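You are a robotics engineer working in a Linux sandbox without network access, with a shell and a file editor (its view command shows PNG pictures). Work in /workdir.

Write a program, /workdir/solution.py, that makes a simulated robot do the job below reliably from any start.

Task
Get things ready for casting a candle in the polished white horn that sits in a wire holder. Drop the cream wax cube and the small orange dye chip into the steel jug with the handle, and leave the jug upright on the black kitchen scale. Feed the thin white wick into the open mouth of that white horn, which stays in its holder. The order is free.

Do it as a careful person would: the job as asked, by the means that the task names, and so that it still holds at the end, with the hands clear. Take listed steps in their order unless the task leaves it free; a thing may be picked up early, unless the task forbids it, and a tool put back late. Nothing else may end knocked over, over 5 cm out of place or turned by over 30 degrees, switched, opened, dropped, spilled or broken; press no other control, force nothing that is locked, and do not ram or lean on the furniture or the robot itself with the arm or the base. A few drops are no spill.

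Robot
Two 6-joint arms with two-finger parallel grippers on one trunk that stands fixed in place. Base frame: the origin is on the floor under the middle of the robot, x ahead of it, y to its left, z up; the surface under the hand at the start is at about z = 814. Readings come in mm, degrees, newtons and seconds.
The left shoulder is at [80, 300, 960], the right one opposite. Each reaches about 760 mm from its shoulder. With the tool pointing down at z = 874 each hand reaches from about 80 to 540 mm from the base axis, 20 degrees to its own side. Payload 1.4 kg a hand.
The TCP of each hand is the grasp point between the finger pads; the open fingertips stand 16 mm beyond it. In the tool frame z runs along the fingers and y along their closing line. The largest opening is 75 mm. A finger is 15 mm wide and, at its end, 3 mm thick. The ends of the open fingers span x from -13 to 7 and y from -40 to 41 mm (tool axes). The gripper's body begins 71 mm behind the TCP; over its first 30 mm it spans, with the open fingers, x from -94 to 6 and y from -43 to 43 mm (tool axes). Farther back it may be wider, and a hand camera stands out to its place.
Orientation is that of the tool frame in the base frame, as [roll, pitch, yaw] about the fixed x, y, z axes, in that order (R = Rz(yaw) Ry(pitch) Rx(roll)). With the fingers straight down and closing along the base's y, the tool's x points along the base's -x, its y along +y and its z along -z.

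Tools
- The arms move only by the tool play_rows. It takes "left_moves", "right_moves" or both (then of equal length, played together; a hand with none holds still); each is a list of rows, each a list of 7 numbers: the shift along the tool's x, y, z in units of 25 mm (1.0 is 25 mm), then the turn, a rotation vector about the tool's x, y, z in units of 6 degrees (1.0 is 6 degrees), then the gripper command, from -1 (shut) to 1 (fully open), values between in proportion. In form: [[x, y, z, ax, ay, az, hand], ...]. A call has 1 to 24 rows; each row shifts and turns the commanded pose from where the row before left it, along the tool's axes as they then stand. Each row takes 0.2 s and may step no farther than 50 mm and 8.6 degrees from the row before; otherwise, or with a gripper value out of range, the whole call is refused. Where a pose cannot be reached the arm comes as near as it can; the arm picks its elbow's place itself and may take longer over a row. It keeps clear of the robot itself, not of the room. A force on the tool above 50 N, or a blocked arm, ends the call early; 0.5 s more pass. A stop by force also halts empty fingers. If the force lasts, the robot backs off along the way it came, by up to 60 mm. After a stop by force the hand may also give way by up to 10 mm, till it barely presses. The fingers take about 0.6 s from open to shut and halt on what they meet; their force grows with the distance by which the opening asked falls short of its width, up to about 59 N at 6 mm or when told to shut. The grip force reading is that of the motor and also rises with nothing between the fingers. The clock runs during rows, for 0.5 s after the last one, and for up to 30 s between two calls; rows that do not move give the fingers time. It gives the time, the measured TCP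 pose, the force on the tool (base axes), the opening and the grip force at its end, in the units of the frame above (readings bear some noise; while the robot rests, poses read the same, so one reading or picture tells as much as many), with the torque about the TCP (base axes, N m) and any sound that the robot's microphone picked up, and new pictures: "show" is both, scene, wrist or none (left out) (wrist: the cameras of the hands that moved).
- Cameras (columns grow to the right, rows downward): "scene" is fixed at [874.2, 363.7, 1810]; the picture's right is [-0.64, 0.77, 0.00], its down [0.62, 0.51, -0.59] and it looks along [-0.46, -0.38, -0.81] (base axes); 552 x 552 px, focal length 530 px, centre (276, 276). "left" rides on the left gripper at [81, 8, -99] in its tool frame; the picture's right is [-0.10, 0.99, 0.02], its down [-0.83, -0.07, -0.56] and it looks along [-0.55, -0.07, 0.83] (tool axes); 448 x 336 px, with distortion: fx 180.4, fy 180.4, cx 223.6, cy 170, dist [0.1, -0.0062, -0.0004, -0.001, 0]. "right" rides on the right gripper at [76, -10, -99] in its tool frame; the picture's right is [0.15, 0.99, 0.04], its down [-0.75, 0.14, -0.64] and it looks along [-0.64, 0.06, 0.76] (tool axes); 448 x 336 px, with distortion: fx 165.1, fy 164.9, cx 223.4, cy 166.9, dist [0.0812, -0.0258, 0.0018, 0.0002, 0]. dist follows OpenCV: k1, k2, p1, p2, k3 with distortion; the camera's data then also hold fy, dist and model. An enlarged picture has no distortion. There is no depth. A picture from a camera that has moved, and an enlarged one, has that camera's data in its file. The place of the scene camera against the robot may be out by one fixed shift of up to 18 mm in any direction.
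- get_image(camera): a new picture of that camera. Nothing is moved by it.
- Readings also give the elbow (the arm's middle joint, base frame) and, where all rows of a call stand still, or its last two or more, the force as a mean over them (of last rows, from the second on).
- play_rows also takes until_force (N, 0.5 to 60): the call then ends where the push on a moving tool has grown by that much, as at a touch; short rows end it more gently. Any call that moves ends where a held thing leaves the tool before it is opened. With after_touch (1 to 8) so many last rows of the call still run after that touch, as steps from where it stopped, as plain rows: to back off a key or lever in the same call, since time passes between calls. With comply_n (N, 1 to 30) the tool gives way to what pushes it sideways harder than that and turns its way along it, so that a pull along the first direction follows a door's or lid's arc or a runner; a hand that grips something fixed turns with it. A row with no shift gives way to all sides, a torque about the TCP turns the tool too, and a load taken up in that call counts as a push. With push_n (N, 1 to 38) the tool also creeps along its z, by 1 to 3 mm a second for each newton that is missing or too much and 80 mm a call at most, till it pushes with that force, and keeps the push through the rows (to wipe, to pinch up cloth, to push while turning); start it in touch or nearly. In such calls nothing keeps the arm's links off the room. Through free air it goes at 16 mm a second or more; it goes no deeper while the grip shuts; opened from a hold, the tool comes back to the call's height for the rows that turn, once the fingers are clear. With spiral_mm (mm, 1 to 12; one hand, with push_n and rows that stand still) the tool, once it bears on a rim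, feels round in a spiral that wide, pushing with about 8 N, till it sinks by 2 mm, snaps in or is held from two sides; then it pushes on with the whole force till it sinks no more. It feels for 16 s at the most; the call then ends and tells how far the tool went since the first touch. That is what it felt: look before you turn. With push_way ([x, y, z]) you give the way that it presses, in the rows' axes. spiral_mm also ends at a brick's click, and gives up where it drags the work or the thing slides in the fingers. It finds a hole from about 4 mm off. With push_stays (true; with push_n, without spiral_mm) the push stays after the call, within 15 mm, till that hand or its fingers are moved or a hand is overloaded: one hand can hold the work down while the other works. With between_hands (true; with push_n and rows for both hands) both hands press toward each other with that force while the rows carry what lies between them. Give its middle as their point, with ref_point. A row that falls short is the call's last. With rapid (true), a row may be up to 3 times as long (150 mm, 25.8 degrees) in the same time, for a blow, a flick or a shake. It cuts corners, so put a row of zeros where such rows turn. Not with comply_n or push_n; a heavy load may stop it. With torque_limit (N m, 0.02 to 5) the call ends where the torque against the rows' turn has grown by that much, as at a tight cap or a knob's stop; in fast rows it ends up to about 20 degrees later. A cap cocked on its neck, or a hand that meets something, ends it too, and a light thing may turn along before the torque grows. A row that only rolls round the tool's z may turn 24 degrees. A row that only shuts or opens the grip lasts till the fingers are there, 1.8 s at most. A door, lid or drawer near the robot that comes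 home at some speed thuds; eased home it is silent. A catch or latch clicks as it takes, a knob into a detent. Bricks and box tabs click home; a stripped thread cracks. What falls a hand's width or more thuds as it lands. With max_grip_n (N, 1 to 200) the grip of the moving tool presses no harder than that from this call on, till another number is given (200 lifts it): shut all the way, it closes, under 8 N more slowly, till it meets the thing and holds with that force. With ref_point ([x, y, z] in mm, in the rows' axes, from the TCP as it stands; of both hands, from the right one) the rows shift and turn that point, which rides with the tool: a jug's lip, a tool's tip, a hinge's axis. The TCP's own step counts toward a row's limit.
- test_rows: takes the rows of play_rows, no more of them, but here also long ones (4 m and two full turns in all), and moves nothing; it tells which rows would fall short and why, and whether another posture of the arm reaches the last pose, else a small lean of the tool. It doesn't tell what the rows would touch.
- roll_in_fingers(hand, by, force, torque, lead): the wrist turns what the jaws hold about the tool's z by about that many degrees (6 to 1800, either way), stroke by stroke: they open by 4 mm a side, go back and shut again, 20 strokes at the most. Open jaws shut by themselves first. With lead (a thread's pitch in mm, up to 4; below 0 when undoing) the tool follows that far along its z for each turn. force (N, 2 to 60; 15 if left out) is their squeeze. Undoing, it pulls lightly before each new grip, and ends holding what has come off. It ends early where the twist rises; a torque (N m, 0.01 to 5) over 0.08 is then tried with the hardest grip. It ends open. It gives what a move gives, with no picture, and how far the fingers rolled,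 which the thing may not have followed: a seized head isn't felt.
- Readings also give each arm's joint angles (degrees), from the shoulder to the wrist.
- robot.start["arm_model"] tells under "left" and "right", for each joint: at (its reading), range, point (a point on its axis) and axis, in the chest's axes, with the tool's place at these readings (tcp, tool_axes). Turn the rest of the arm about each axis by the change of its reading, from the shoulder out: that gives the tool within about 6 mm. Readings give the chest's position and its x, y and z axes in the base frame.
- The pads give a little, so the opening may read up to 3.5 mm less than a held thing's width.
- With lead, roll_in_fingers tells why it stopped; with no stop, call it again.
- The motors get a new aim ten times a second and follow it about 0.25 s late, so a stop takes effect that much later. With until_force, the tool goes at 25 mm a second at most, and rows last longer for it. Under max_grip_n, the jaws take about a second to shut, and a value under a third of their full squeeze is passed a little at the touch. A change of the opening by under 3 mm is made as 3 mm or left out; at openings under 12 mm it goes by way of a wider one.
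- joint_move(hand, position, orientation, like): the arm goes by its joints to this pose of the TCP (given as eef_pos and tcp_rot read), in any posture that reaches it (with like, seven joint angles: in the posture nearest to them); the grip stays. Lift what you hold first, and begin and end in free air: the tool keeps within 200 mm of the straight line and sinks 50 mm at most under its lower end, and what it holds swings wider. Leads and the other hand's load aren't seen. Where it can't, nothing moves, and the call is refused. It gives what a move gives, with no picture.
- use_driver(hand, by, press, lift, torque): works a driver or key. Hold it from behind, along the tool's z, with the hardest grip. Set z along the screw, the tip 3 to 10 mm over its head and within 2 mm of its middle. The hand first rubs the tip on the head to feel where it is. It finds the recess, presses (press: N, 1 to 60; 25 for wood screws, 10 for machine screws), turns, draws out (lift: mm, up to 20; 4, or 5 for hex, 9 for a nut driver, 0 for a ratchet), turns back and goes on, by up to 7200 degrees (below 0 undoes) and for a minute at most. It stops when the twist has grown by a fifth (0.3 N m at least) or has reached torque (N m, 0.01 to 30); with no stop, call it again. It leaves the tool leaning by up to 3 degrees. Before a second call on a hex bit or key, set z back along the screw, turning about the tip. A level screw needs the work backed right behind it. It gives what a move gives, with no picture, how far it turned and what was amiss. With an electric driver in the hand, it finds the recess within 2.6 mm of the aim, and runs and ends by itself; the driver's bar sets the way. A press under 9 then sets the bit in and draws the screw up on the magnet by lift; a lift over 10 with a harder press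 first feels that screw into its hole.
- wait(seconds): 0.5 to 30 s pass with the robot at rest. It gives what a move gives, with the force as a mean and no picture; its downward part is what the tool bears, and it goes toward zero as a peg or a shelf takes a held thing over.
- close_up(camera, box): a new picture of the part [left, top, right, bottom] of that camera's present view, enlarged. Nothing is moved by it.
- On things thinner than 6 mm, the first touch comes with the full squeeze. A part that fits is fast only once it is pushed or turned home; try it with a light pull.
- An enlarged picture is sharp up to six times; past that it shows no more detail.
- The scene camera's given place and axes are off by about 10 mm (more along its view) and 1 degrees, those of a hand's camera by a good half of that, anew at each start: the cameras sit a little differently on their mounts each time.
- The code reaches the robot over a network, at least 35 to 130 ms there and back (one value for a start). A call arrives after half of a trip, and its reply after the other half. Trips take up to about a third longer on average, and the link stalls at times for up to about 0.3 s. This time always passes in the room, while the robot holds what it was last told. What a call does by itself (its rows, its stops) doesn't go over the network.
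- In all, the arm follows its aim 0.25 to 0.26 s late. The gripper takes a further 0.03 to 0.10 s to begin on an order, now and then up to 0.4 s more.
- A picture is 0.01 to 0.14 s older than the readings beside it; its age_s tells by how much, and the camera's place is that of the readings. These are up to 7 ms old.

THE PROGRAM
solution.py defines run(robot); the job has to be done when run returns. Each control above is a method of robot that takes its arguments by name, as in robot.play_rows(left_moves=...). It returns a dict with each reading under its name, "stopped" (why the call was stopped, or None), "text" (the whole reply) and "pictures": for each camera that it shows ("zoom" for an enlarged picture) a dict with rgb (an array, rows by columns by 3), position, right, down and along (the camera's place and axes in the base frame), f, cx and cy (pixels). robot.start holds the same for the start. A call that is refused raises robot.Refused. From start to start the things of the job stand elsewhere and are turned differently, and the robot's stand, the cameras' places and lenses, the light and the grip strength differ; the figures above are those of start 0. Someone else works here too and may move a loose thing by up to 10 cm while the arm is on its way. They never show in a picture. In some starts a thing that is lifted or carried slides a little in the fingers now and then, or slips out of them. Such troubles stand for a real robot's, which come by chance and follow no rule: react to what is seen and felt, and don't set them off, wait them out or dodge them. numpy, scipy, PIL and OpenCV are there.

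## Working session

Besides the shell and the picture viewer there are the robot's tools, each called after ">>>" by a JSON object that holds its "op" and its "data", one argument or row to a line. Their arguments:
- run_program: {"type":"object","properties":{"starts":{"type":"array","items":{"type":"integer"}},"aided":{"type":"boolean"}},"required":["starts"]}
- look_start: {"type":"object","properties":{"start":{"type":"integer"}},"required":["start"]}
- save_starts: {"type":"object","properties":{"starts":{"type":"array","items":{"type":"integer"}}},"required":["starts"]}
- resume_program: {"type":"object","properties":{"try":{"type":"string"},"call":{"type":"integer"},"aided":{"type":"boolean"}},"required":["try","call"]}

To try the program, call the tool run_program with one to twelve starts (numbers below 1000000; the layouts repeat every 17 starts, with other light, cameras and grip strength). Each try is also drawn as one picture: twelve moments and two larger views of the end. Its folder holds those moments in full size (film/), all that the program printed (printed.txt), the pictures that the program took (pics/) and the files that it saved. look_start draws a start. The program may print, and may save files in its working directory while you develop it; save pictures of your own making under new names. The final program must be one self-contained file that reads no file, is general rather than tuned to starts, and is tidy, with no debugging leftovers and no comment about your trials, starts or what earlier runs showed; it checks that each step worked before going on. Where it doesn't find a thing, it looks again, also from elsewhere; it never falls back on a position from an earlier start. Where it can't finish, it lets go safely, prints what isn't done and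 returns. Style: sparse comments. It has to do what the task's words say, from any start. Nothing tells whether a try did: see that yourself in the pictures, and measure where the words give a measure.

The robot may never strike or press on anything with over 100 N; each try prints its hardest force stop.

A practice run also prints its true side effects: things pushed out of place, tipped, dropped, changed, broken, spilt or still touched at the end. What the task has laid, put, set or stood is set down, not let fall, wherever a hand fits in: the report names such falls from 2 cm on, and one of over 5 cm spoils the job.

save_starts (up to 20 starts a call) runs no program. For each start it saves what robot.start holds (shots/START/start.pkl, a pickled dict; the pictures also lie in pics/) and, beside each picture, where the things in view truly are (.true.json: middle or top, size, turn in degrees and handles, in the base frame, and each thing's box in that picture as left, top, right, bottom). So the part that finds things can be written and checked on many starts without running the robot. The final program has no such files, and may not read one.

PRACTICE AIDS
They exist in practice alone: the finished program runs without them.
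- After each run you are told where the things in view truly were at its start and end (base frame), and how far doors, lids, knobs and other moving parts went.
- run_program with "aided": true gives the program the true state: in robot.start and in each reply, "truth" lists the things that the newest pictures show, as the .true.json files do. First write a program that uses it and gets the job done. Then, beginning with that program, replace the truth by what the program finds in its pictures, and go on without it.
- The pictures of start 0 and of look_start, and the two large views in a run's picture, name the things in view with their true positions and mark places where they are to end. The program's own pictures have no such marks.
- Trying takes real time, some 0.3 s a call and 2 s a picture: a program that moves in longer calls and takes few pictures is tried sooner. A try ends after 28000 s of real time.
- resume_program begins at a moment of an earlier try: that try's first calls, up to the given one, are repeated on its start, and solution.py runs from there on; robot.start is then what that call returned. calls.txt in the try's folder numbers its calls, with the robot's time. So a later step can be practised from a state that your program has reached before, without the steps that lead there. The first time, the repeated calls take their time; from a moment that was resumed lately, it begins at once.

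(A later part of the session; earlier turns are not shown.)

```bash
cd /workdir && cat src/e_room.py src/f_rig.py
```

```text
# ---------------------------------------------------------------- what is in the way

def middle_value(layers, seen):
    ranked = np.sort(np.where(seen[..., None], layers, 9.0), 0)
    return np.take_along_axis(ranked, (np.maximum(seen.sum(0) - 1, 0) // 2)[None, ..., None], 0)[0]


def bare_table(views, top, flat):
    """For each stance, a map of the top: 1 where something hides it, 2 where it shows."""
    images = {v: blur(v.against_wood(), max(v.f / (900 if v.camera == "scene" else 330), 0.3)) for v in views}
    by_stance = plane_layers(images, top.grid, top.z)
    layers, seen = (np.array(part) for part in zip(*by_stance.values()))
    seen &= top.depth(top.grid.xy) > 0
    for limit in (0.5, 0.3):
        usual = middle_value(layers, seen)
        for layer, sight in zip(layers, seen):
            near = np.float32(sight & (norm(layer - usual) < limit))
            layer -= cv2.blur((layer - usual) * near[..., None], (51, 51)) / (cv2.blur(near, (51, 51)) + 0.02)[..., None]
    usual = middle_value(layers, seen)
    light = (layers - usual).mean(-1)
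    same = seen & (np.hypot(light / 0.2, norm(layers - usual - light[..., None]) / 0.1) < 1)
    shade = usual.mean(-1)
    wood = (abs(shade) < 0.45) & (norm(usual - shade[..., None]) < 0.2)
    same &= flat | (cv2.morphologyEx(np.uint8(wood), cv2.MORPH_CLOSE, disc(2)) > 0)
    return dict(zip(by_stance, np.uint8(seen) + (same & (same.sum(0) > 1))))


def relief(views, grid, top, scale):
    """Heights of what stands on the table: the space through which no camera sees the bare top."""
    flat = box_distance(top.grid.points(scale.at[2]), scale.at, scale.yaw, SCALE_SIZE) < 0 if scale else False
    maps, heights = bare_table(views, top, flat), np.arange(0.0, 260, grid.step)
    filled = [np.zeros(grid.shape)]
    for height in heights[1:]:
        points, votes, shows = grid.points(top.z + height), 0, 0
        for stance, sight in maps.items():
            eye, weight = stance.T[:3, 3], 2 if stance.camera == "scene" else 1
            if eye[2] > top.z + height + 20:
                behind = eye + (points - eye) * (eye[2] - top.z) / (eye[2] - top.z - height)
                code = sample(sight, top.grid.cell(behind), cv2.INTER_NEAREST)
                votes, shows = votes + weight * (code > 0), shows + weight * (code > 1)
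        solid = np.uint8((votes >= 3) & (shows <= 0.26 * votes) & (top.depth(grid.xy) > 0))
        solid = cv2.dilate(cv2.morphologyEx(solid, cv2.MORPH_OPEN, disc(1)), disc(1))
        filled.append(np.where(solid, 1.0, -0.6))
    return heights[np.cumsum(filled, 0).argmax(0)]


def box_distance(points, centre, yaw, size):
    beyond = abs((points - centre) @ turn(2, yaw)) - size / 2
    return norm(np.maximum(beyond, 0)) + np.minimum(beyond.max(-1), 0)


def rod_distance(points, corners):
    start, way = corners[:-1], np.diff(corners, axis=0)
    d = points[..., None, :] - start
    return norm(d - np.clip((d * way).sum(-1) / (way * way).sum(-1), 0, 1)[..., None] * way).min(-1)


JUG_HANDLE = np.array([[42, 0, -24], [60, 0, -20], [80, 0, -28], [87, 0, -47], [78, 0, -72], [50, 0, -88]], float)


def jug_frame(jug):
    return frame(turn(2, jug.yaw), jug.at)


def jug_balls():
    foot = np.c_[41 * level(np.arange(0.0, 360, 24)) + (8 - JUG_HEIGHT) * UP, np.full(15, 8.0)]
    return np.vstack([foot, [[0, 0, -20, 44], [0, 0, -50, 46], [0, 0, -76, 49]], np.c_[JUG_HANDLE, np.full(6, 11.0)]])


def wick_balls(foot, tip):
    return np.c_[np.linspace(foot, tip, 9), np.r_[7.0, np.full(8, 2.0)]]


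def thing_distance(name, thing, points):
    if name in BITS:
        return box_distance(points, thing.at, thing.yaw, thing.size)
    if name == "scale":
        return box_distance(points, thing.at - SCALE_SIZE[2] / 2 * UP, thing.yaw, SCALE_SIZE)
    if name == "wick":
        return rod_distance(points, np.array([thing.at, thing.tip])) - 4
    if name == "jug":
        p = apply(inverse(jug_frame(thing)), points)
        wall = norm(p[..., :2]) - thing.radius + np.clip(p[..., 2], -100, 0) / 10
        return np.min([np.hypot(wall, np.maximum(p[..., 2], 0)) - 1, norm(p + [43, 0, 4]) - 6,
                       rod_distance(p, JUG_HANDLE) - 8], 0)
    out, above = norm((points - thing.at)[..., :2]), points[..., 2] - thing.at[2]
    return np.minimum(np.hypot(out - thing.radius, np.maximum(above, 0)) - 2,
                      np.hypot(np.maximum(out - 42, 0), np.maximum(above + 42, 0)))


class Room:
    """The things of the job, each by its shape, and everything else as a field of distances."""

    def __init__(self):
        self.top, self.field, self.things = None, None, {}
        self.grid = Grid(WORK_LOW, WORK_HIGH, 5.0)

    def chart(self, views):
        heights = relief(views, self.grid, self.top, self.things.get("scale"))
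        for name, thing in self.things.items():
            out = norm(self.grid.xy - thing.at[:2])
            if name == "horn":
                heights = np.minimum(heights, np.where(out < 62, 25, np.where(out < 130, HORN_HEIGHT - 40, 999)))
            elif name == "jug":
                heights[(out < 78) | (thing_distance(name, thing, self.grid.points(thing.at[2] - 30)) < 22)] = 0
            else:
                heights[thing_distance(name, thing, self.grid.points(self.top.z + 3)) < 14] = 0
        levels = np.arange(0, 300, self.grid.step)
        free = levels >= heights[..., None]
        free[0, 0, 0] = False
        self.field = (ndimage.distance_transform_edt(free) - ndimage.distance_transform_edt(~free)) * self.grid.step

    def distance(self, points, without=()):
        cells = (points - np.r_[self.grid.low, self.top.z]) / self.grid.step
        within = np.clip(cells, 0, np.array(self.field.shape) - 1)
        least = ndimage.map_coordinates(self.field, np.moveaxis(within, -1, 0), order=1)
        least += norm(cells - within) * self.grid.step
        for name, thing in self.things.items():
            if name not in without:
                least = np.minimum(least, thing_distance(name, thing, points))
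        return least

    def hide_tall_things(self, view, name, point):
        """Blanks out the jug and the horn where they stand between a camera and a point."""
        ring = level(np.arange(0.0, 360, 30))
        for other, upper, lower, height in (("jug", 39, 48, JUG_HEIGHT), ("horn", 26, 18, 80)):
            thing = self.things.get(other)
            if thing and other != name and (point is None or norm(thing.at - view.eye) < norm(point - view.eye)):
                view.hide(apply(inverse(view.T), thing.at + np.vstack([upper * ring, lower * ring - height * UP])), 0)
        return view


# ---------------------------------------------------------------- moving and looking

FRICTION = np.array([0.17, 0.58, 0.42, 0.42, 0.3, 0.3])
SAG = np.array([0, 0.0021, 0.0037, 0.014, 0.014, 0])


def sag(hand, q):
    """Degrees by which the soft joints give way to a jug."""
    axes, pivots, T = joint_axes(hand, q)
    return (axes * np.cross(T[:3, 3] - pivots, -UP)).sum(1) * SAG


def stretch(hand, path):
    """How far the tool has gone at each point of a path, turns counted as length."""
    poses = [forward(hand, q) for q in path]
    steps = [max(norm(b[:3, 3] - a[:3, 3]), 250 * np.linalg.norm(b[:3, :3] - a[:3, :3])) for a, b in zip(poses, poses[1:])]
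    return np.r_[0, np.cumsum(np.array(steps) + 1e-6)]


def between(path, marks, at):
    return np.array([np.interp(at, marks, column) for column in np.transpose(path)]).T


def evenly(hand, path, step):
    path = between(path, np.arange(len(path)), np.linspace(0, len(path) - 1, 3 * len(path) - 2))
    marks = stretch(hand, path)
    return between(path, marks, np.linspace(0, marks[-1], int(marks[-1] / step) + 2))


def rows_between(a, b, grip):
    step = to_twist(inverse(a) @ b)
    if norm(step[:3]) > 48 or norm(step[3:]) > 8.3:
        half = a @ from_twist(step / 2)
        return rows_between(a, half, grip) + rows_between(half, b, grip)
    return [[*map(float, step / [25, 25, 25, 6, 6, 6]), grip]]


class Arm:
    """Where an arm is meant to be, and the lead that its command needs against friction and load."""

    def __init__(self, hand, q):
        self.hand, self.grip, self.weight = hand, 1.0, 0.0
        self.rest_at(q)

    def rest_at(self, q):
        self.goal, self.command = q, forward(self.hand, q)
        self.push, self.trim = np.zeros(6), np.zeros(6)

    def rows_to(self, q, weight):
        self.push = np.clip(self.push + 3 * (q - self.goal), -FRICTION, FRICTION)
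        self.trim *= np.exp(-abs(q - self.goal).max() / (150 if weight else 12))
        if weight < self.weight:
            self.trim *= weight / self.weight
        aim = np.clip(q + self.push + self.trim - weight * sag(self.hand, q), JOINT_LOW - 1, JOINT_HIGH + 1)
        before, self.command, self.goal, self.weight = self.command, forward(self.hand, aim), q, weight
        return rows_between(before, self.command, self.grip)


class Rig:
    def __init__(self, robot):
        self.robot, self.now, self.cal = robot, robot.start, Calibration(robot.start)
        self.arms = {hand: Arm(hand, joints_of(self.now, hand)) for hand in HANDS}
        self.finders = {camera: View(picture, camera, self.now) for camera, picture in self.now["pictures"].items()}

    def joints(self, hand):
        return joints_of(self.now, hand)

    def tool(self, hand):
        return self.cal.tool(hand, self.joints(hand))

    def goal(self, hand):
        return self.cal.tool(hand, self.arms[hand].goal)

    def opening(self, hand):
        return self.now[hand + "_opening"]

    def play(self, rows, **options):
        count = max(map(len, rows.values()))
        rows = {h: r + [[0.0] * 6 + r[-1][6:]] * (count - len(r)) for h, r in rows.items()}
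        for first in range(0, count, 24):
            self.now = self.robot.play_rows(**{h + "_moves": r[first:first + 24] for h, r in rows.items()}, **options)
            if self.now["stopped"]:
                for hand in rows:
                    self.arms[hand].rest_at(self.joints(hand))
                    self.arms[hand].weight = 0.0
                raise (Slipped if "left the tool" in self.now["stopped"] else Trouble)(self.now["stopped"])

    def follow(self, paths, speed=32.0, weight=None):
        """Moves the arms through joint paths, easing in and out; speed is in mm a row."""
        paths = {h: evenly(h, [self.arms[h].goal, *path], speed / 4) for h, path in paths.items()}
        steps = max(len(path) for path in paths.values()) / 4
        calls = int(steps / 20) + 1
        count = int(np.ceil(steps / calls))
        pace = np.r_[0.3, 0.7, np.ones(count - 2), 0.7, 0.3] if count > 2 else np.ones(count + 1)
        first = {hand: self.arms[hand].weight for hand in paths}
        for call in range(calls):
            at, rows = (call + np.cumsum(pace) / pace.sum()) / calls, {}
            for hand, path in paths.items():
                weights = first[hand] + at * (0 if weight is None else weight - first[hand])
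                points = between(path, np.linspace(0, 1, len(path)), at)
                rows[hand] = [row for q, w in zip(points, weights) for row in self.arms[hand].rows_to(q, w)]
            self.play(rows)
            for hand in paths:
                if norm(self.tool(hand)[:3, 3] - self.goal(hand)[:3, 3]) > 35:
                    self.arms[hand].goal = self.joints(hand)
                    raise Trouble("something holds the arm back")

    def line(self, hand, T, speed=14.0, weight=None):
        start = self.goal(hand)
        way = to_twist(inverse(start) @ T)
        path = [self.cal.joints(hand, start @ from_twist(way * t), -1.0) for t in np.linspace(0.2, 1, 5)]
        if path[-1] is None:
            raise Trouble("a pose is out of reach")
        self.follow({hand: [q for q in path if q is not None]}, speed, weight)

    def settle(self, hand, point=(0, 0, 8), within=2.0, tries=3):
        """Trims the command till a point of the tool is where it is meant to be; returns the miss."""
        arm = self.arms[hand]
        for attempt in range(tries + 1):
            miss = apply(self.goal(hand), point) - apply(self.tool(hand), point)
            if norm(miss) < within or attempt == tries:
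                return miss
            axes, pivots, T = joint_axes(hand, self.joints(hand))
            J = np.vstack([np.radians(np.cross(axes, apply(T, point) - pivots)).T, 2 * axes.T])
            step = np.linalg.solve(J.T @ J + 0.5 * np.eye(6), J[:3].T @ miss)
            arm.trim += 0.8 * step
            arm.push = np.clip(arm.push + 2 * step, -FRICTION, FRICTION)
            self.play({hand: arm.rows_to(arm.goal, arm.weight) + arm.rows_to(arm.goal, arm.weight)})

    def set_opening(self, hand, mm):
        self.arms[hand].grip = float(np.clip(2 * mm / WIDEST - 1, -1, 1))

    def jaws(self, hand, mm, **options):
        self.set_opening(hand, mm)
        self.play({hand: [[0.0] * 6 + [self.arms[hand].grip]] * 2}, **options)
        return self.opening(hand)

    def picture(self, camera, box=None):
        reply = self.robot.close_up(camera=camera, box=box) if box else self.robot.get_image(camera=camera)
        view = View(reply["pictures"]["zoom" if box else camera], camera, self.now, bool(box))
        self.cal.add(view)
        return view

    def viewfinder(self, camera):
        view = self.finders[camera]
        view.joints, view.opening = {h: self.joints(h) for h in HANDS}, {h: self.opening(h) for h in HANDS}
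        if camera == "scene":
            view.T = view.given @ from_twist(self.cal.x[1:7])
        else:
            view.T = self.tool(camera) @ self.cal.camera_on_tool(camera)
        self.cal.hide_robot(view)
        return view

    def zoom(self, camera, point, radius):
        """An enlarged picture of a ball in the room."""
        view = self.viewfinder(camera)
        dist = self.robot.start["pictures"][camera].get("dist")
        k1, k2 = (0, 0) if dist is None else dist[:2]
        xy = (view.project(point) - view.c) / view.f
        r = min(xy @ xy, 2.5)
        share = np.clip(2 * radius * np.sqrt(1 + r / 2) / view.pixel_mm(point) / view.size[1], 1 / 6, 1.0)
        half = share * view.size / 2
        middle = np.clip(view.c + view.f * xy * (1 + k1 * r + k2 * r * r), half, view.size - half)
        return self.picture(camera, [int(round(edge)) for edge in (*(middle - half), *(middle + half))])
```

```bash
cd /workdir && cat src/g_plan.py; cat dev/tail.py; cat dev/ed.py
```

```text
# ---------------------------------------------------------------- choosing grips and ways

def finger_balls():
    balls = []
    for z in (14, 7, 0, -8, -17, -28, -40, -54):
        thick, back = (np.interp(-z, -FINGER[:, 0], FINGER[:, k]) for k in (1, 2))
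        r = max(thick / 2, 2.0)
        balls += [(x, s * r, z, r) for s in (1, -1) for x in np.linspace(back + r, FINGER_FACE - r, 3 + (z < 1))]
    return np.array(balls)


FINGER_BALLS = finger_balls()
BODY_BALLS = np.vstack([lattice([-76, -44, -12], [-40, -14, 14, 40], [-83], [20]),
                        [[-44, 0, -122, 38], [20, 0, -118, 12], [50, 0, -116, 12]]])
DRAWN_UP = np.array([0.0, 0.0, 68.0, 82.0, 0.0, 0.0])
WICK_GRIP, RIM_GRIP, JUG_TAPER = np.array([0.0, 0.0, 4.0]), np.array([0.0, 0.0, 6.0]), 4.5


def perch(hand, swing, tilt, out, yaw):
    """The highest pose at a place over the table; angles count toward the hand's own side."""
    place = (arm_root(hand) + out * level(SIDE[hand] * swing)) * [1, 1, 0]
    poses = (frame(tool_axes(SIDE[hand] * yaw, tilt), place + z * UP) for z in range(1250, 900, -5))
    return next(q for q in (solve_arm(hand, T) for T in poses) if q is not None)


def placed(R, point, at):
    """The pose with axes R that brings a point of the tool to a place."""
    return frame(R, at - R @ point)


def carried(balls, T):
    return np.c_[apply(T, balls[:, :3]), balls[:, 3]]


def strain(path):
    slack = np.minimum(np.array(path) - JOINT_LOW, JOINT_HIGH - np.array(path)).min(0)
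    return 0.3 * np.maximum([8, 8, 20, 6, 15, 10] - slack, 0).sum()


def crowding(room, want):
    return 30 * (max(want - room, 0) / want) ** 2 + 4 * max(4 - room, 0)


class Planner:
    def __init__(self, rig, room):
        self.rig, self.room, self.cal = rig, room, rig.cal

    def balls(self, hand, path, opening, load=None):
        """Balls that fill an arm along a path: first those that may come down to the table, then the rest."""
        low = FINGER_BALLS + np.outer(np.sign(FINGER_BALLS[:, 1]), [0, opening / 2, 0, 0])
        low = low if load is None else np.vstack([load, low])
        on_tool = np.vstack([low, BODY_BALLS, np.r_[self.cal.mount[hand][:3, 3] + [7, 0, -9], 22]])
        out = []
        for q in path:
            chain, T = arm_chain(hand, q + self.cal.offsets(hand, q))
            links = between(chain, np.arange(4), np.r_[0.6, 0.8, np.linspace(1, 2, 8), 2.5, 3])
            out.append(np.vstack([carried(on_tool, T), np.c_[links, np.full(len(links), 38.0)]]))
        return np.array(out) + np.r_[self.cal.root_shift(hand), 0], len(low)

    def clearance(self, hand, path, opening, without=(), load=None):
        balls, low = self.balls(hand, path, opening, load)
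        room = self.room.distance(balls[..., :3], without)
        over_table = balls[..., 2] - self.room.top.z + 30 * (np.arange(balls.shape[1]) < low)
        other = self.balls(OTHER[hand], [self.rig.arms[OTHER[hand]].goal], WIDEST)[0][0, ::3]
        apart = (norm(balls[:, ::2, None, :3] - other[:, :3]) - other[:, 3] - balls[:, ::2, 3:]).min((1, 2))
        return np.minimum((np.minimum(room, over_table) - balls[..., 3]).min(1), apart - 15)

    def cheapest(self, options, without=(), want=24.0):
        """The option whose poses are best reached with most room around the arm."""
        reachable, best = [], None
        for option in options:
            option.path = []
            for T in option.poses:
                option.path.append(self.cal.joints(option.hand, T, 2.0))
                if option.path[-1] is None:
                    break
            else:
                option.cost += strain(option.path)
                reachable.append(option)
        for option in sorted(reachable, key=lambda o: o.cost):
            if best and option.cost >= best.cost:
                break
            option.room = self.clearance(option.hand, option.path, option.opening, without,
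                                         getattr(option, "load", None)).min()
            option.cost += crowding(option.room, want)
            if option.room > -2 and (not best or option.cost < best.cost):
                best = option
        return best

    def route(self, hand, goal, opening, load=None):
        """Waypoints through free air, raised or drawn in as far as needed."""
        def detours(q):
            drawn = np.r_[q[0], DRAWN_UP[1:]]
            return [q, q - [0, 7, 0, 0, 0, 0], q - [0, 18, 0, 0, 0, 0], (q + drawn) / 2, drawn]

        start, best = self.rig.arms[hand].goal, (np.inf, None)
        ways = [evenly(hand, [start, a, b, goal], 18.0) for a in detours(start) for b in detours(goal)]
        for way in sorted(ways, key=len):
            if len(way) >= best[0]:
                break
            room = self.clearance(hand, way, opening, (), load)
            cost = len(way) + (np.maximum(40 - room, 0) ** 2 / 80 + 4 * np.maximum(12 - room, 0)).sum()
            if load is not None:
                over = self.room.top.depth([self.cal.tool(hand, q)[:3, 3] for q in way])
                cost += np.clip(1 - over / 110, 0, 1.5).sum() * 4
            best = min(best, (cost, way), key=lambda pair: pair[0])
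        return best[1][1:]

    def drop(self, hand, jug, point, opening):
        options, toward = [], heading(jug.at - arm_root(hand))
        for off, tilt, depth in lattice(span(45, 15), np.arange(10, 80, 6), [6, -6, -16]):
            T = placed(tool_axes(toward + off, tilt), point, jug.at - depth * UP)
            options.append(Thing(hand=hand, poses=[T, shifted(T, 25 * UP), shifted(T, 60 * UP)], opening=opening,
                                 cost=0.03 * abs(off) + 0.12 * abs(tilt - 22) + 0.6 * (6 - depth)))
        return self.cheapest(options, want=11.0)

    def bit_grip(self, name):
        bit, options = self.room.things[name], []
        for hand in HANDS:
            drop = self.drop(hand, self.room.things["jug"], np.array([0, 0, 8.0]), bit.size[1] + 10)
            toward, height = heading(bit.at - arm_root(hand)), bit.size[2]
            for face, skew, tilt, lean in lattice(range(4), [0, -14, 14], np.arange(0, 46, 7.5), [0, -14, 14]):
                yaw, width = bit.yaw + 90 * face + skew, bit.size[int(face + 1) % 2]
                if not drop or abs(wrap(yaw - toward)) > 105:
                    continue
                for gap in (12, 6):
                    opening = width * (1 + abs(skew) / 70) + 2 * gap
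                    T = placed(tool_axes(yaw, tilt, lean), [tilt / 12 - height / 12, 0, 16 - 0.45 * height], bit.at)
                    tips = apply(T, lattice([-7, 7], [-opening / 2, opening / 2], [FINGER_TIP]))
                    T[2, 3] += self.room.top.z + height / 6 - 1 - tips[:, 2].min()
                    cost = (drop.cost + 0.03 * abs(wrap(yaw - toward)) + 0.12 * abs(tilt - 10) + 0.4 * abs(skew)
                            + 9 * abs(lean) / height + 12 - gap)
                    options.append(Thing(hand=hand, poses=[shifted(T, z * UP) for z in (0, height + 14, 65, 95)],
                                         opening=opening, width=width, cost=cost))
        return self.cheapest(options, (name,))

    def feed(self, hand, grip, end):
        """Poses that lead the lower end of a held wick into the horn, deepest first."""
        mouth, options = self.room.things["horn"].at, []
        toward, length = heading(mouth - arm_root(hand)), norm(end - grip)
        for off, tilt in lattice(span(40, 10), np.arange(30, 112, 4)):
            R = tool_axes(toward + off, tilt)
            way = R @ unit(end - grip)
            slant = np.degrees(np.arccos(np.clip(-way[2], -1, 1)))
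            for above in (21, 28, 36) if slant < 42 else ():
                sunk = min(length + above / way[2], 30 / max(norm(way[:2]), 0.01))
                entry = mouth - 0.55 * sunk * way * [1, 1, 0]
                places = [entry + sunk * way, mouth - 12 * UP, mouth + 14 * UP, mouth + 36 * UP]
                wish = unit(level(toward) * 0.2 - UP)
                cost = 0.04 * abs(off) + 25 * norm(way - wish) + 0.25 * max(62 - sunk, 0)
                if sunk > 18:
                    options.append(Thing(hand=hand, poses=[placed(R, end, p) for p in places], opening=16, cost=cost))
        return self.cheapest(options, ("wick",), 11.0)

    def wick_grip(self):
        wick, options, feeds = self.room.things["wick"], [], {}
        at = wick.tip + 17 * unit(wick.at - wick.tip)
        for hand in HANDS:
            toward = heading(at - arm_root(hand))
            for tilt, off, opening in lattice(np.arange(36, 72, 5.5), span(60, 10), [40, 26]):
                R = tool_axes(toward + off, tilt)
                T = placed(R, WICK_GRIP, at)
                if (hand, tilt) not in feeds:
                    feeds[hand, tilt] = self.feed(hand, WICK_GRIP, apply(inverse(T), wick.at))
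                if feeds[hand, tilt]:
                    back = -level(toward + off)
                    ways = (0, 60 * UP, 22 * back + 20 * UP, 40 * back + 75 * UP)
                    options.append(Thing(hand=hand, poses=[shifted(T, ways[k]) for k in (0, 2, 1, 3)], opening=opening,
                                         cost=feeds[hand, tilt].cost + 0.04 * abs(off) + 0.3 * (40 - opening)))
        return self.cheapest(options, ("wick",))

    def setting(self, hand, side, tilt, rim, radius):
        """The best pose to hold a jug by one side of its rim when that is at a place."""
        options, toward = [], heading(rim - arm_root(hand))
        for yaw in toward + span(40, 10):
            T = placed(tool_axes(yaw, tilt, side * JUG_TAPER), RIM_GRIP, rim + radius * level(yaw + 90 * side) - 12 * UP)
            options.append(Thing(hand=hand, poses=[T, shifted(T, 45 * UP)], opening=30, cost=0.03 * abs(yaw - toward)))
        return self.cheapest(options, ("jug",))

    def jug_grip(self, spot):
        """A pinch on the rim from which the jug can be stood on a spot."""
        jug, options, settings = self.room.things["jug"], [], {}
        for hand in HANDS:
            toward = heading(jug.at - arm_root(hand))
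            for around, half, side, tilt in lattice(np.arange(34, 140, 8), [1, -1], [1, -1], np.arange(12, 70, 6)):
                yaw = half * around - 90 * side
                off = wrap(jug.yaw + yaw - toward)
                if abs(off) > 85:
                    continue
                if (hand, side, tilt) not in settings:
                    settings[hand, side, tilt] = self.setting(hand, side, tilt, spot + JUG_HEIGHT * UP, jug.radius)
                if settings[hand, side, tilt]:
                    pinch = jug.radius * level(half * around) - 12 * UP
                    T = jug_frame(jug) @ placed(tool_axes(yaw, tilt, side * JUG_TAPER), RIM_GRIP, pinch)
                    cost = settings[hand, side, tilt].cost + 0.04 * abs(off) + 0.2 * abs(tilt - 20) + 0.06 * abs(around - 80)
                    options.append(Thing(hand=hand, poses=[shifted(T, z * UP) for z in (0, 40, 20, 70)], opening=30, cost=cost))
        return self.cheapest(options, want=11.0)

    def carry(self, hand, hold, rim):
        """A low way for the jug, which sits in the tool at hold, to over the place of its rim."""
        start, options = self.rig.goal(hand) @ hold, []
        load, way = carried(jug_balls(), hold), (rim - start[:3, 3]) * [1, 1, 0]
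        facing = heading(self.rig.goal(hand)[:3, 1]) - 90
        t = np.linspace(0, 1, int(norm(way) / 25) + 3)
        for off, bow, lift in lattice(span(40, 20), span(120, 40), [42, 60, 90, 170]):
            swing = wrap(heading(rim - arm_root(hand)) + off - facing)
            places = start[:3, 3] + np.outer(t, way) + np.outer(4 * t * (1 - t), bow * np.cross(UP, unit(way)))
            places[:, 2] = self.room.top.z + JUG_HEIGHT + lift
            poses = [frame(turn(2, heading(start[:, 0]) + swing * s), p) @ inverse(hold) for s, p in zip(t, places)]
            edge = np.maximum(90 - self.room.top.depth(places), 0).mean()
            options.append(Thing(hand=hand, poses=poses, opening=8, load=load,
                                 cost=0.03 * abs(off) + 0.04 * abs(bow) + 0.25 * (lift - 42) + 0.5 * edge))
        return self.cheapest(options, ("scale",), 26.0)

    def relay_spots(self):
        """Free places on the table on the way from the jug to the scale, the nearest to the scale first."""
        jug, pan = self.room.things["jug"].at, self.room.things["scale"].pan
        spots = Grid(WORK_LOW, WORK_HIGH, 20.0).points(self.room.top.z).reshape(-1, 3)
        foot = spots[:, None] + np.vstack([30 * level(np.arange(0.0, 360, 45)), [0, 0, 0]]) + 5 * UP
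        free = (self.room.distance(foot, ("jug",)).min(1) > 35) & (self.room.top.depth(spots) > 100)
        spots = spots[free & (norm((spots - pan)[:, :2]) < norm((jug - pan)[:2]) - 60)]
        return spots[np.argsort(norm(spots - pan) + 0.7 * norm(spots - jug))][:15:5]

    def jug_move(self):
        """A grip that brings the jug to the scale or, failing that, to a place on the way."""
        for spot in [self.room.things["scale"].pan, *self.relay_spots()]:
            grip = self.jug_grip(spot)
            if grip:
                grip.spot = spot
                return grip
        return None


# ======== dev logging
import pickle, time, traceback, functools
np.set_printoptions(precision=1, suppress=True, linewidth=220)
DEV = Thing(log=None, T={}, pics=[], tag='start', job=None, depth=0, hook=None)
TN = {"wax cube": "wax cube", "dye chip": "dye chip", "wick": "tabbed wick", "jug": "big wax jug", "horn": "polished horn", "scale": "kitchen scale"}
def log(*a):
    print(f"{DEV.job.rig.now['time_s']:6.1f}" if DEV.job else '', ' ' * DEV.depth, *a, file=DEV.log, flush=True)
def true_at(name):
    t = DEV.T.get(TN[name])
    if not t: return None
    c = np.array(t['centre'])
    if name in ('jug', 'horn'):
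        c = c - level(t['yaw']) * (t['size'][0] - t['size'][1]) / 2; c[2] = t['foot_top_z'][1]
    if name == 'scale': c[2] = t['foot_top_z'][1]
    return c
def err(name, t):
    if not t: return 'None'
    c = true_at(name); at = (t.at + t.tip) / 2 if name == 'wick' else t.at
    y = ''
    if c is not None and name in (*BITS, 'jug'): y = f" dyaw {wrap(t.yaw - DEV.T[TN[name]]['yaw'], 90 if name in BITS else 360):.0f}"
    return f"{t.at} fit {t.fit:.2f}" + ('' if c is None else f' err {at - c}{y}') + (f' size {t.size}' if name in BITS else '')
def opt(o):
    if not o: return 'NONE'
    R = o.poses[0]; tilt = np.degrees(np.arccos(-R[2, 2])); yaw = heading(R[:3, 1]) - 90
    return f"{o.hand} at {R[:3,3]} t{tilt:.0f} off{wrap(yaw-heading(R[:3,3]-arm_root(o.hand))):.0f} o{o.opening:.0f} room{o.room:.0f} cost{o.cost:.0f}"
class Spy:
    def __init__(s, robot):
        s.r = robot; s.start = robot.start; s.Refused = robot.Refused; s.now = robot.start; s.n = 0
        s.keep(robot.start, None, None)
    def keep(s, r, cam, box):
        for t in r.get('truth') or []:
            if t['name'] != 'polished horn' or t['name'] not in DEV.T or norm(np.subtract(t['centre'], DEV.T[t['name']]['centre'])) < 110: DEV.T[t['name']] = t
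        for c, p in (r.get('pictures') or {}).items():
            p = dict(p); p.update(cam=cam or c, box=box, tag=DEV.tag, truth=dict(DEV.T), call=s.n, now={k: v for k, v in s.now.items() if k not in ('pictures', 'truth')})
            p['rgb'] = cv2.imencode('.png', np.ascontiguousarray(p['rgb'], np.uint8))[1]
            DEV.pics.append(p)
    def get_image(s, camera): s.n += 1; r = s.r.get_image(camera=camera); s.keep(r, camera, None); return r
    def close_up(s, camera, box): s.n += 1; r = s.r.close_up(camera=camera, box=box); s.keep(r, camera, box); return r
    def wait(s, **k): s.n += 1; s.now = s.r.wait(**k); return s.now
    def play_rows(s, **k):
        s.n += 1; s.now = r = s.r.play_rows(**k)
        extra = [l for l in r['text'].split('\n') if not l.startswith(('left_', 'right_', 'chest', 'time_s', 'left joints', 'right joints'))]
        if extra: log('!! call', s.n, extra)
        return r
def spy(owner, fn, after=None, before=None):
    f = owner[fn] if isinstance(owner, dict) else getattr(owner, fn)
    @functools.wraps(f)
    def g(*a, **k):
        if before: before(*a, **k)
        DEV.depth += 1
        try: r = f(*a, **k)
        finally: DEV.depth -= 1
        if after: after(r, *a, **k)
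        return r
    if isinstance(owner, dict): owner[fn] = g
    else: setattr(owner, fn, g)
def tag(t): DEV.tag = t; log('==', t, 'call', DEV.job.rig.robot.n, 'pic', len(DEV.pics))
def cams(views): return ''.join(v.camera[0] for v in views) if len(views) < 9 else len(views)
for _f in ('drop_in', 'feed_wick', 'stand_jug'): spy(Job, _f, before=lambda s, n: tag(n))
spy(Job, 'sweep', before=lambda s, *a: tag('survey'))
spy(Job, 'back_off', before=lambda s: (tag('back'), log(traceback.format_exc(limit=-2)[-400:] if sys.exc_info()[0] else '')))
spy(Job, 'choose', lambda r, s, n, *a: log('choose', n, opt(r)))
spy(Job, 'travel', lambda r, s, h, q, *a, **k: abs(q - perch(h, *PARKED)).max() > .1 and log('travel', h, s.rig.tool(h)[:3, 3], 'lag', s.rig.tool(h)[:3, 3] - s.rig.goal(h)[:3, 3], 'open', s.rig.opening(h)))
spy(Calibration, 'solve', lambda r, s: log('solve', round(r), 'table', round(s.table, 1), DEV.T.get('wax cube', {}).get('foot_top_z'), 'L', s.x[13:19], 'R', s.x[28:34]))
spy(globals(), 'candidates', lambda r, n, v, *a, **k: log('cands', n, cams(v), ' | '.join(err(n, t) for t in sorted(r, key=lambda t: -t.fit)[:2])))
spy(globals(), 'refit', lambda r, n, v, *a, **k: log('refit', n, cams(v), 'pic', len(DEV.pics), err(n, r)))
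def _held(r, v, tool, grip, end):
    t = DEV.T.get('tabbed wick'); c = apply(tool, r.end + 51 * unit(r.grip - r.end)); c0 = apply(tool, end + 51 * unit(grip - end))
    log('held wick', cams(v), 'pic', len(DEV.pics), f'fit {r.fit:.2f}', 'dgrip', r.grip - grip, 'dend', r.end - end, *(('err', c - t['centre'], 'nominal', c0 - t['centre']) if t else ()))
spy(globals(), 'fit_held_wick', _held)
spy(Rig, 'settle', lambda r, s, h, *a, **k: log('settle', r, 'F', s.now[h + '_ft_force'], 'open', s.opening(h)))
spy(Rig, 'jaws', lambda r, s, h, mm, **k: log('jaws', round(mm), '->', r, s.now[h + '_finger_force'], 'call', s.robot.n))
spy(Planner, 'carry', lambda r, *a: log('carry', opt(r)))
for _f in ('feed', 'drop'): spy(Planner, _f, lambda r, *a, _f=_f: DEV.job.held and log(_f, opt(r)))
spy(Planner, 'route', lambda r, s, h, q, o, load=None: (lambda c: c.min() < 14 and log('TIGHT route', len(r), c.min().round(), c.argmin()))(s.clearance(h, r, o, (), load)))
spy(Job, '__init__', lambda r, s, robot: setattr(DEV, 'job', s))
import sys
_run = run
def run(robot):
    DEV.log = open('log.txt', 'w'); t0 = time.process_time()
    try: _run(Spy(robot))
    except Exception: log(traceback.format_exc()); print('CRASH', traceback.format_exc()[-300:])
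    finally:
        log('cpu', round(time.process_time() - t0), 'pics', len(DEV.pics)); pickle.dump(DEV.pics, open('log.pkl', 'wb'))
def ed(p,*pairs):
    p='/workdir/'+p; s=open(p).read()
    for a,b in zip(pairs[::2],pairs[1::2]):
        assert s.count(a)==1,(p,s.count(a),a[:70])
        s=s.replace(a,b)
    open(p,'w').write(s)
def setdef(p,name,new):
    """replace a top-level def/class or a method (by its first line) with new text"""
    import ast
    p='/workdir/'+p; s=open(p).read(); L=s.split('\n')
    N=[n for n in ast.walk(ast.parse(s)) if isinstance(n,(ast.FunctionDef,ast.ClassDef)) and n.name==name]
    assert len(N)==1,(name,len(N)); n=N[0]; end=n.end_lineno
    if not new:
        while end<len(L)-1 and not L[end].strip(): end+=1
    L[n.lineno-1:end]=new.strip('\n').split('\n') if new else []
    open(p,'w').write('\n'.join(L))
```

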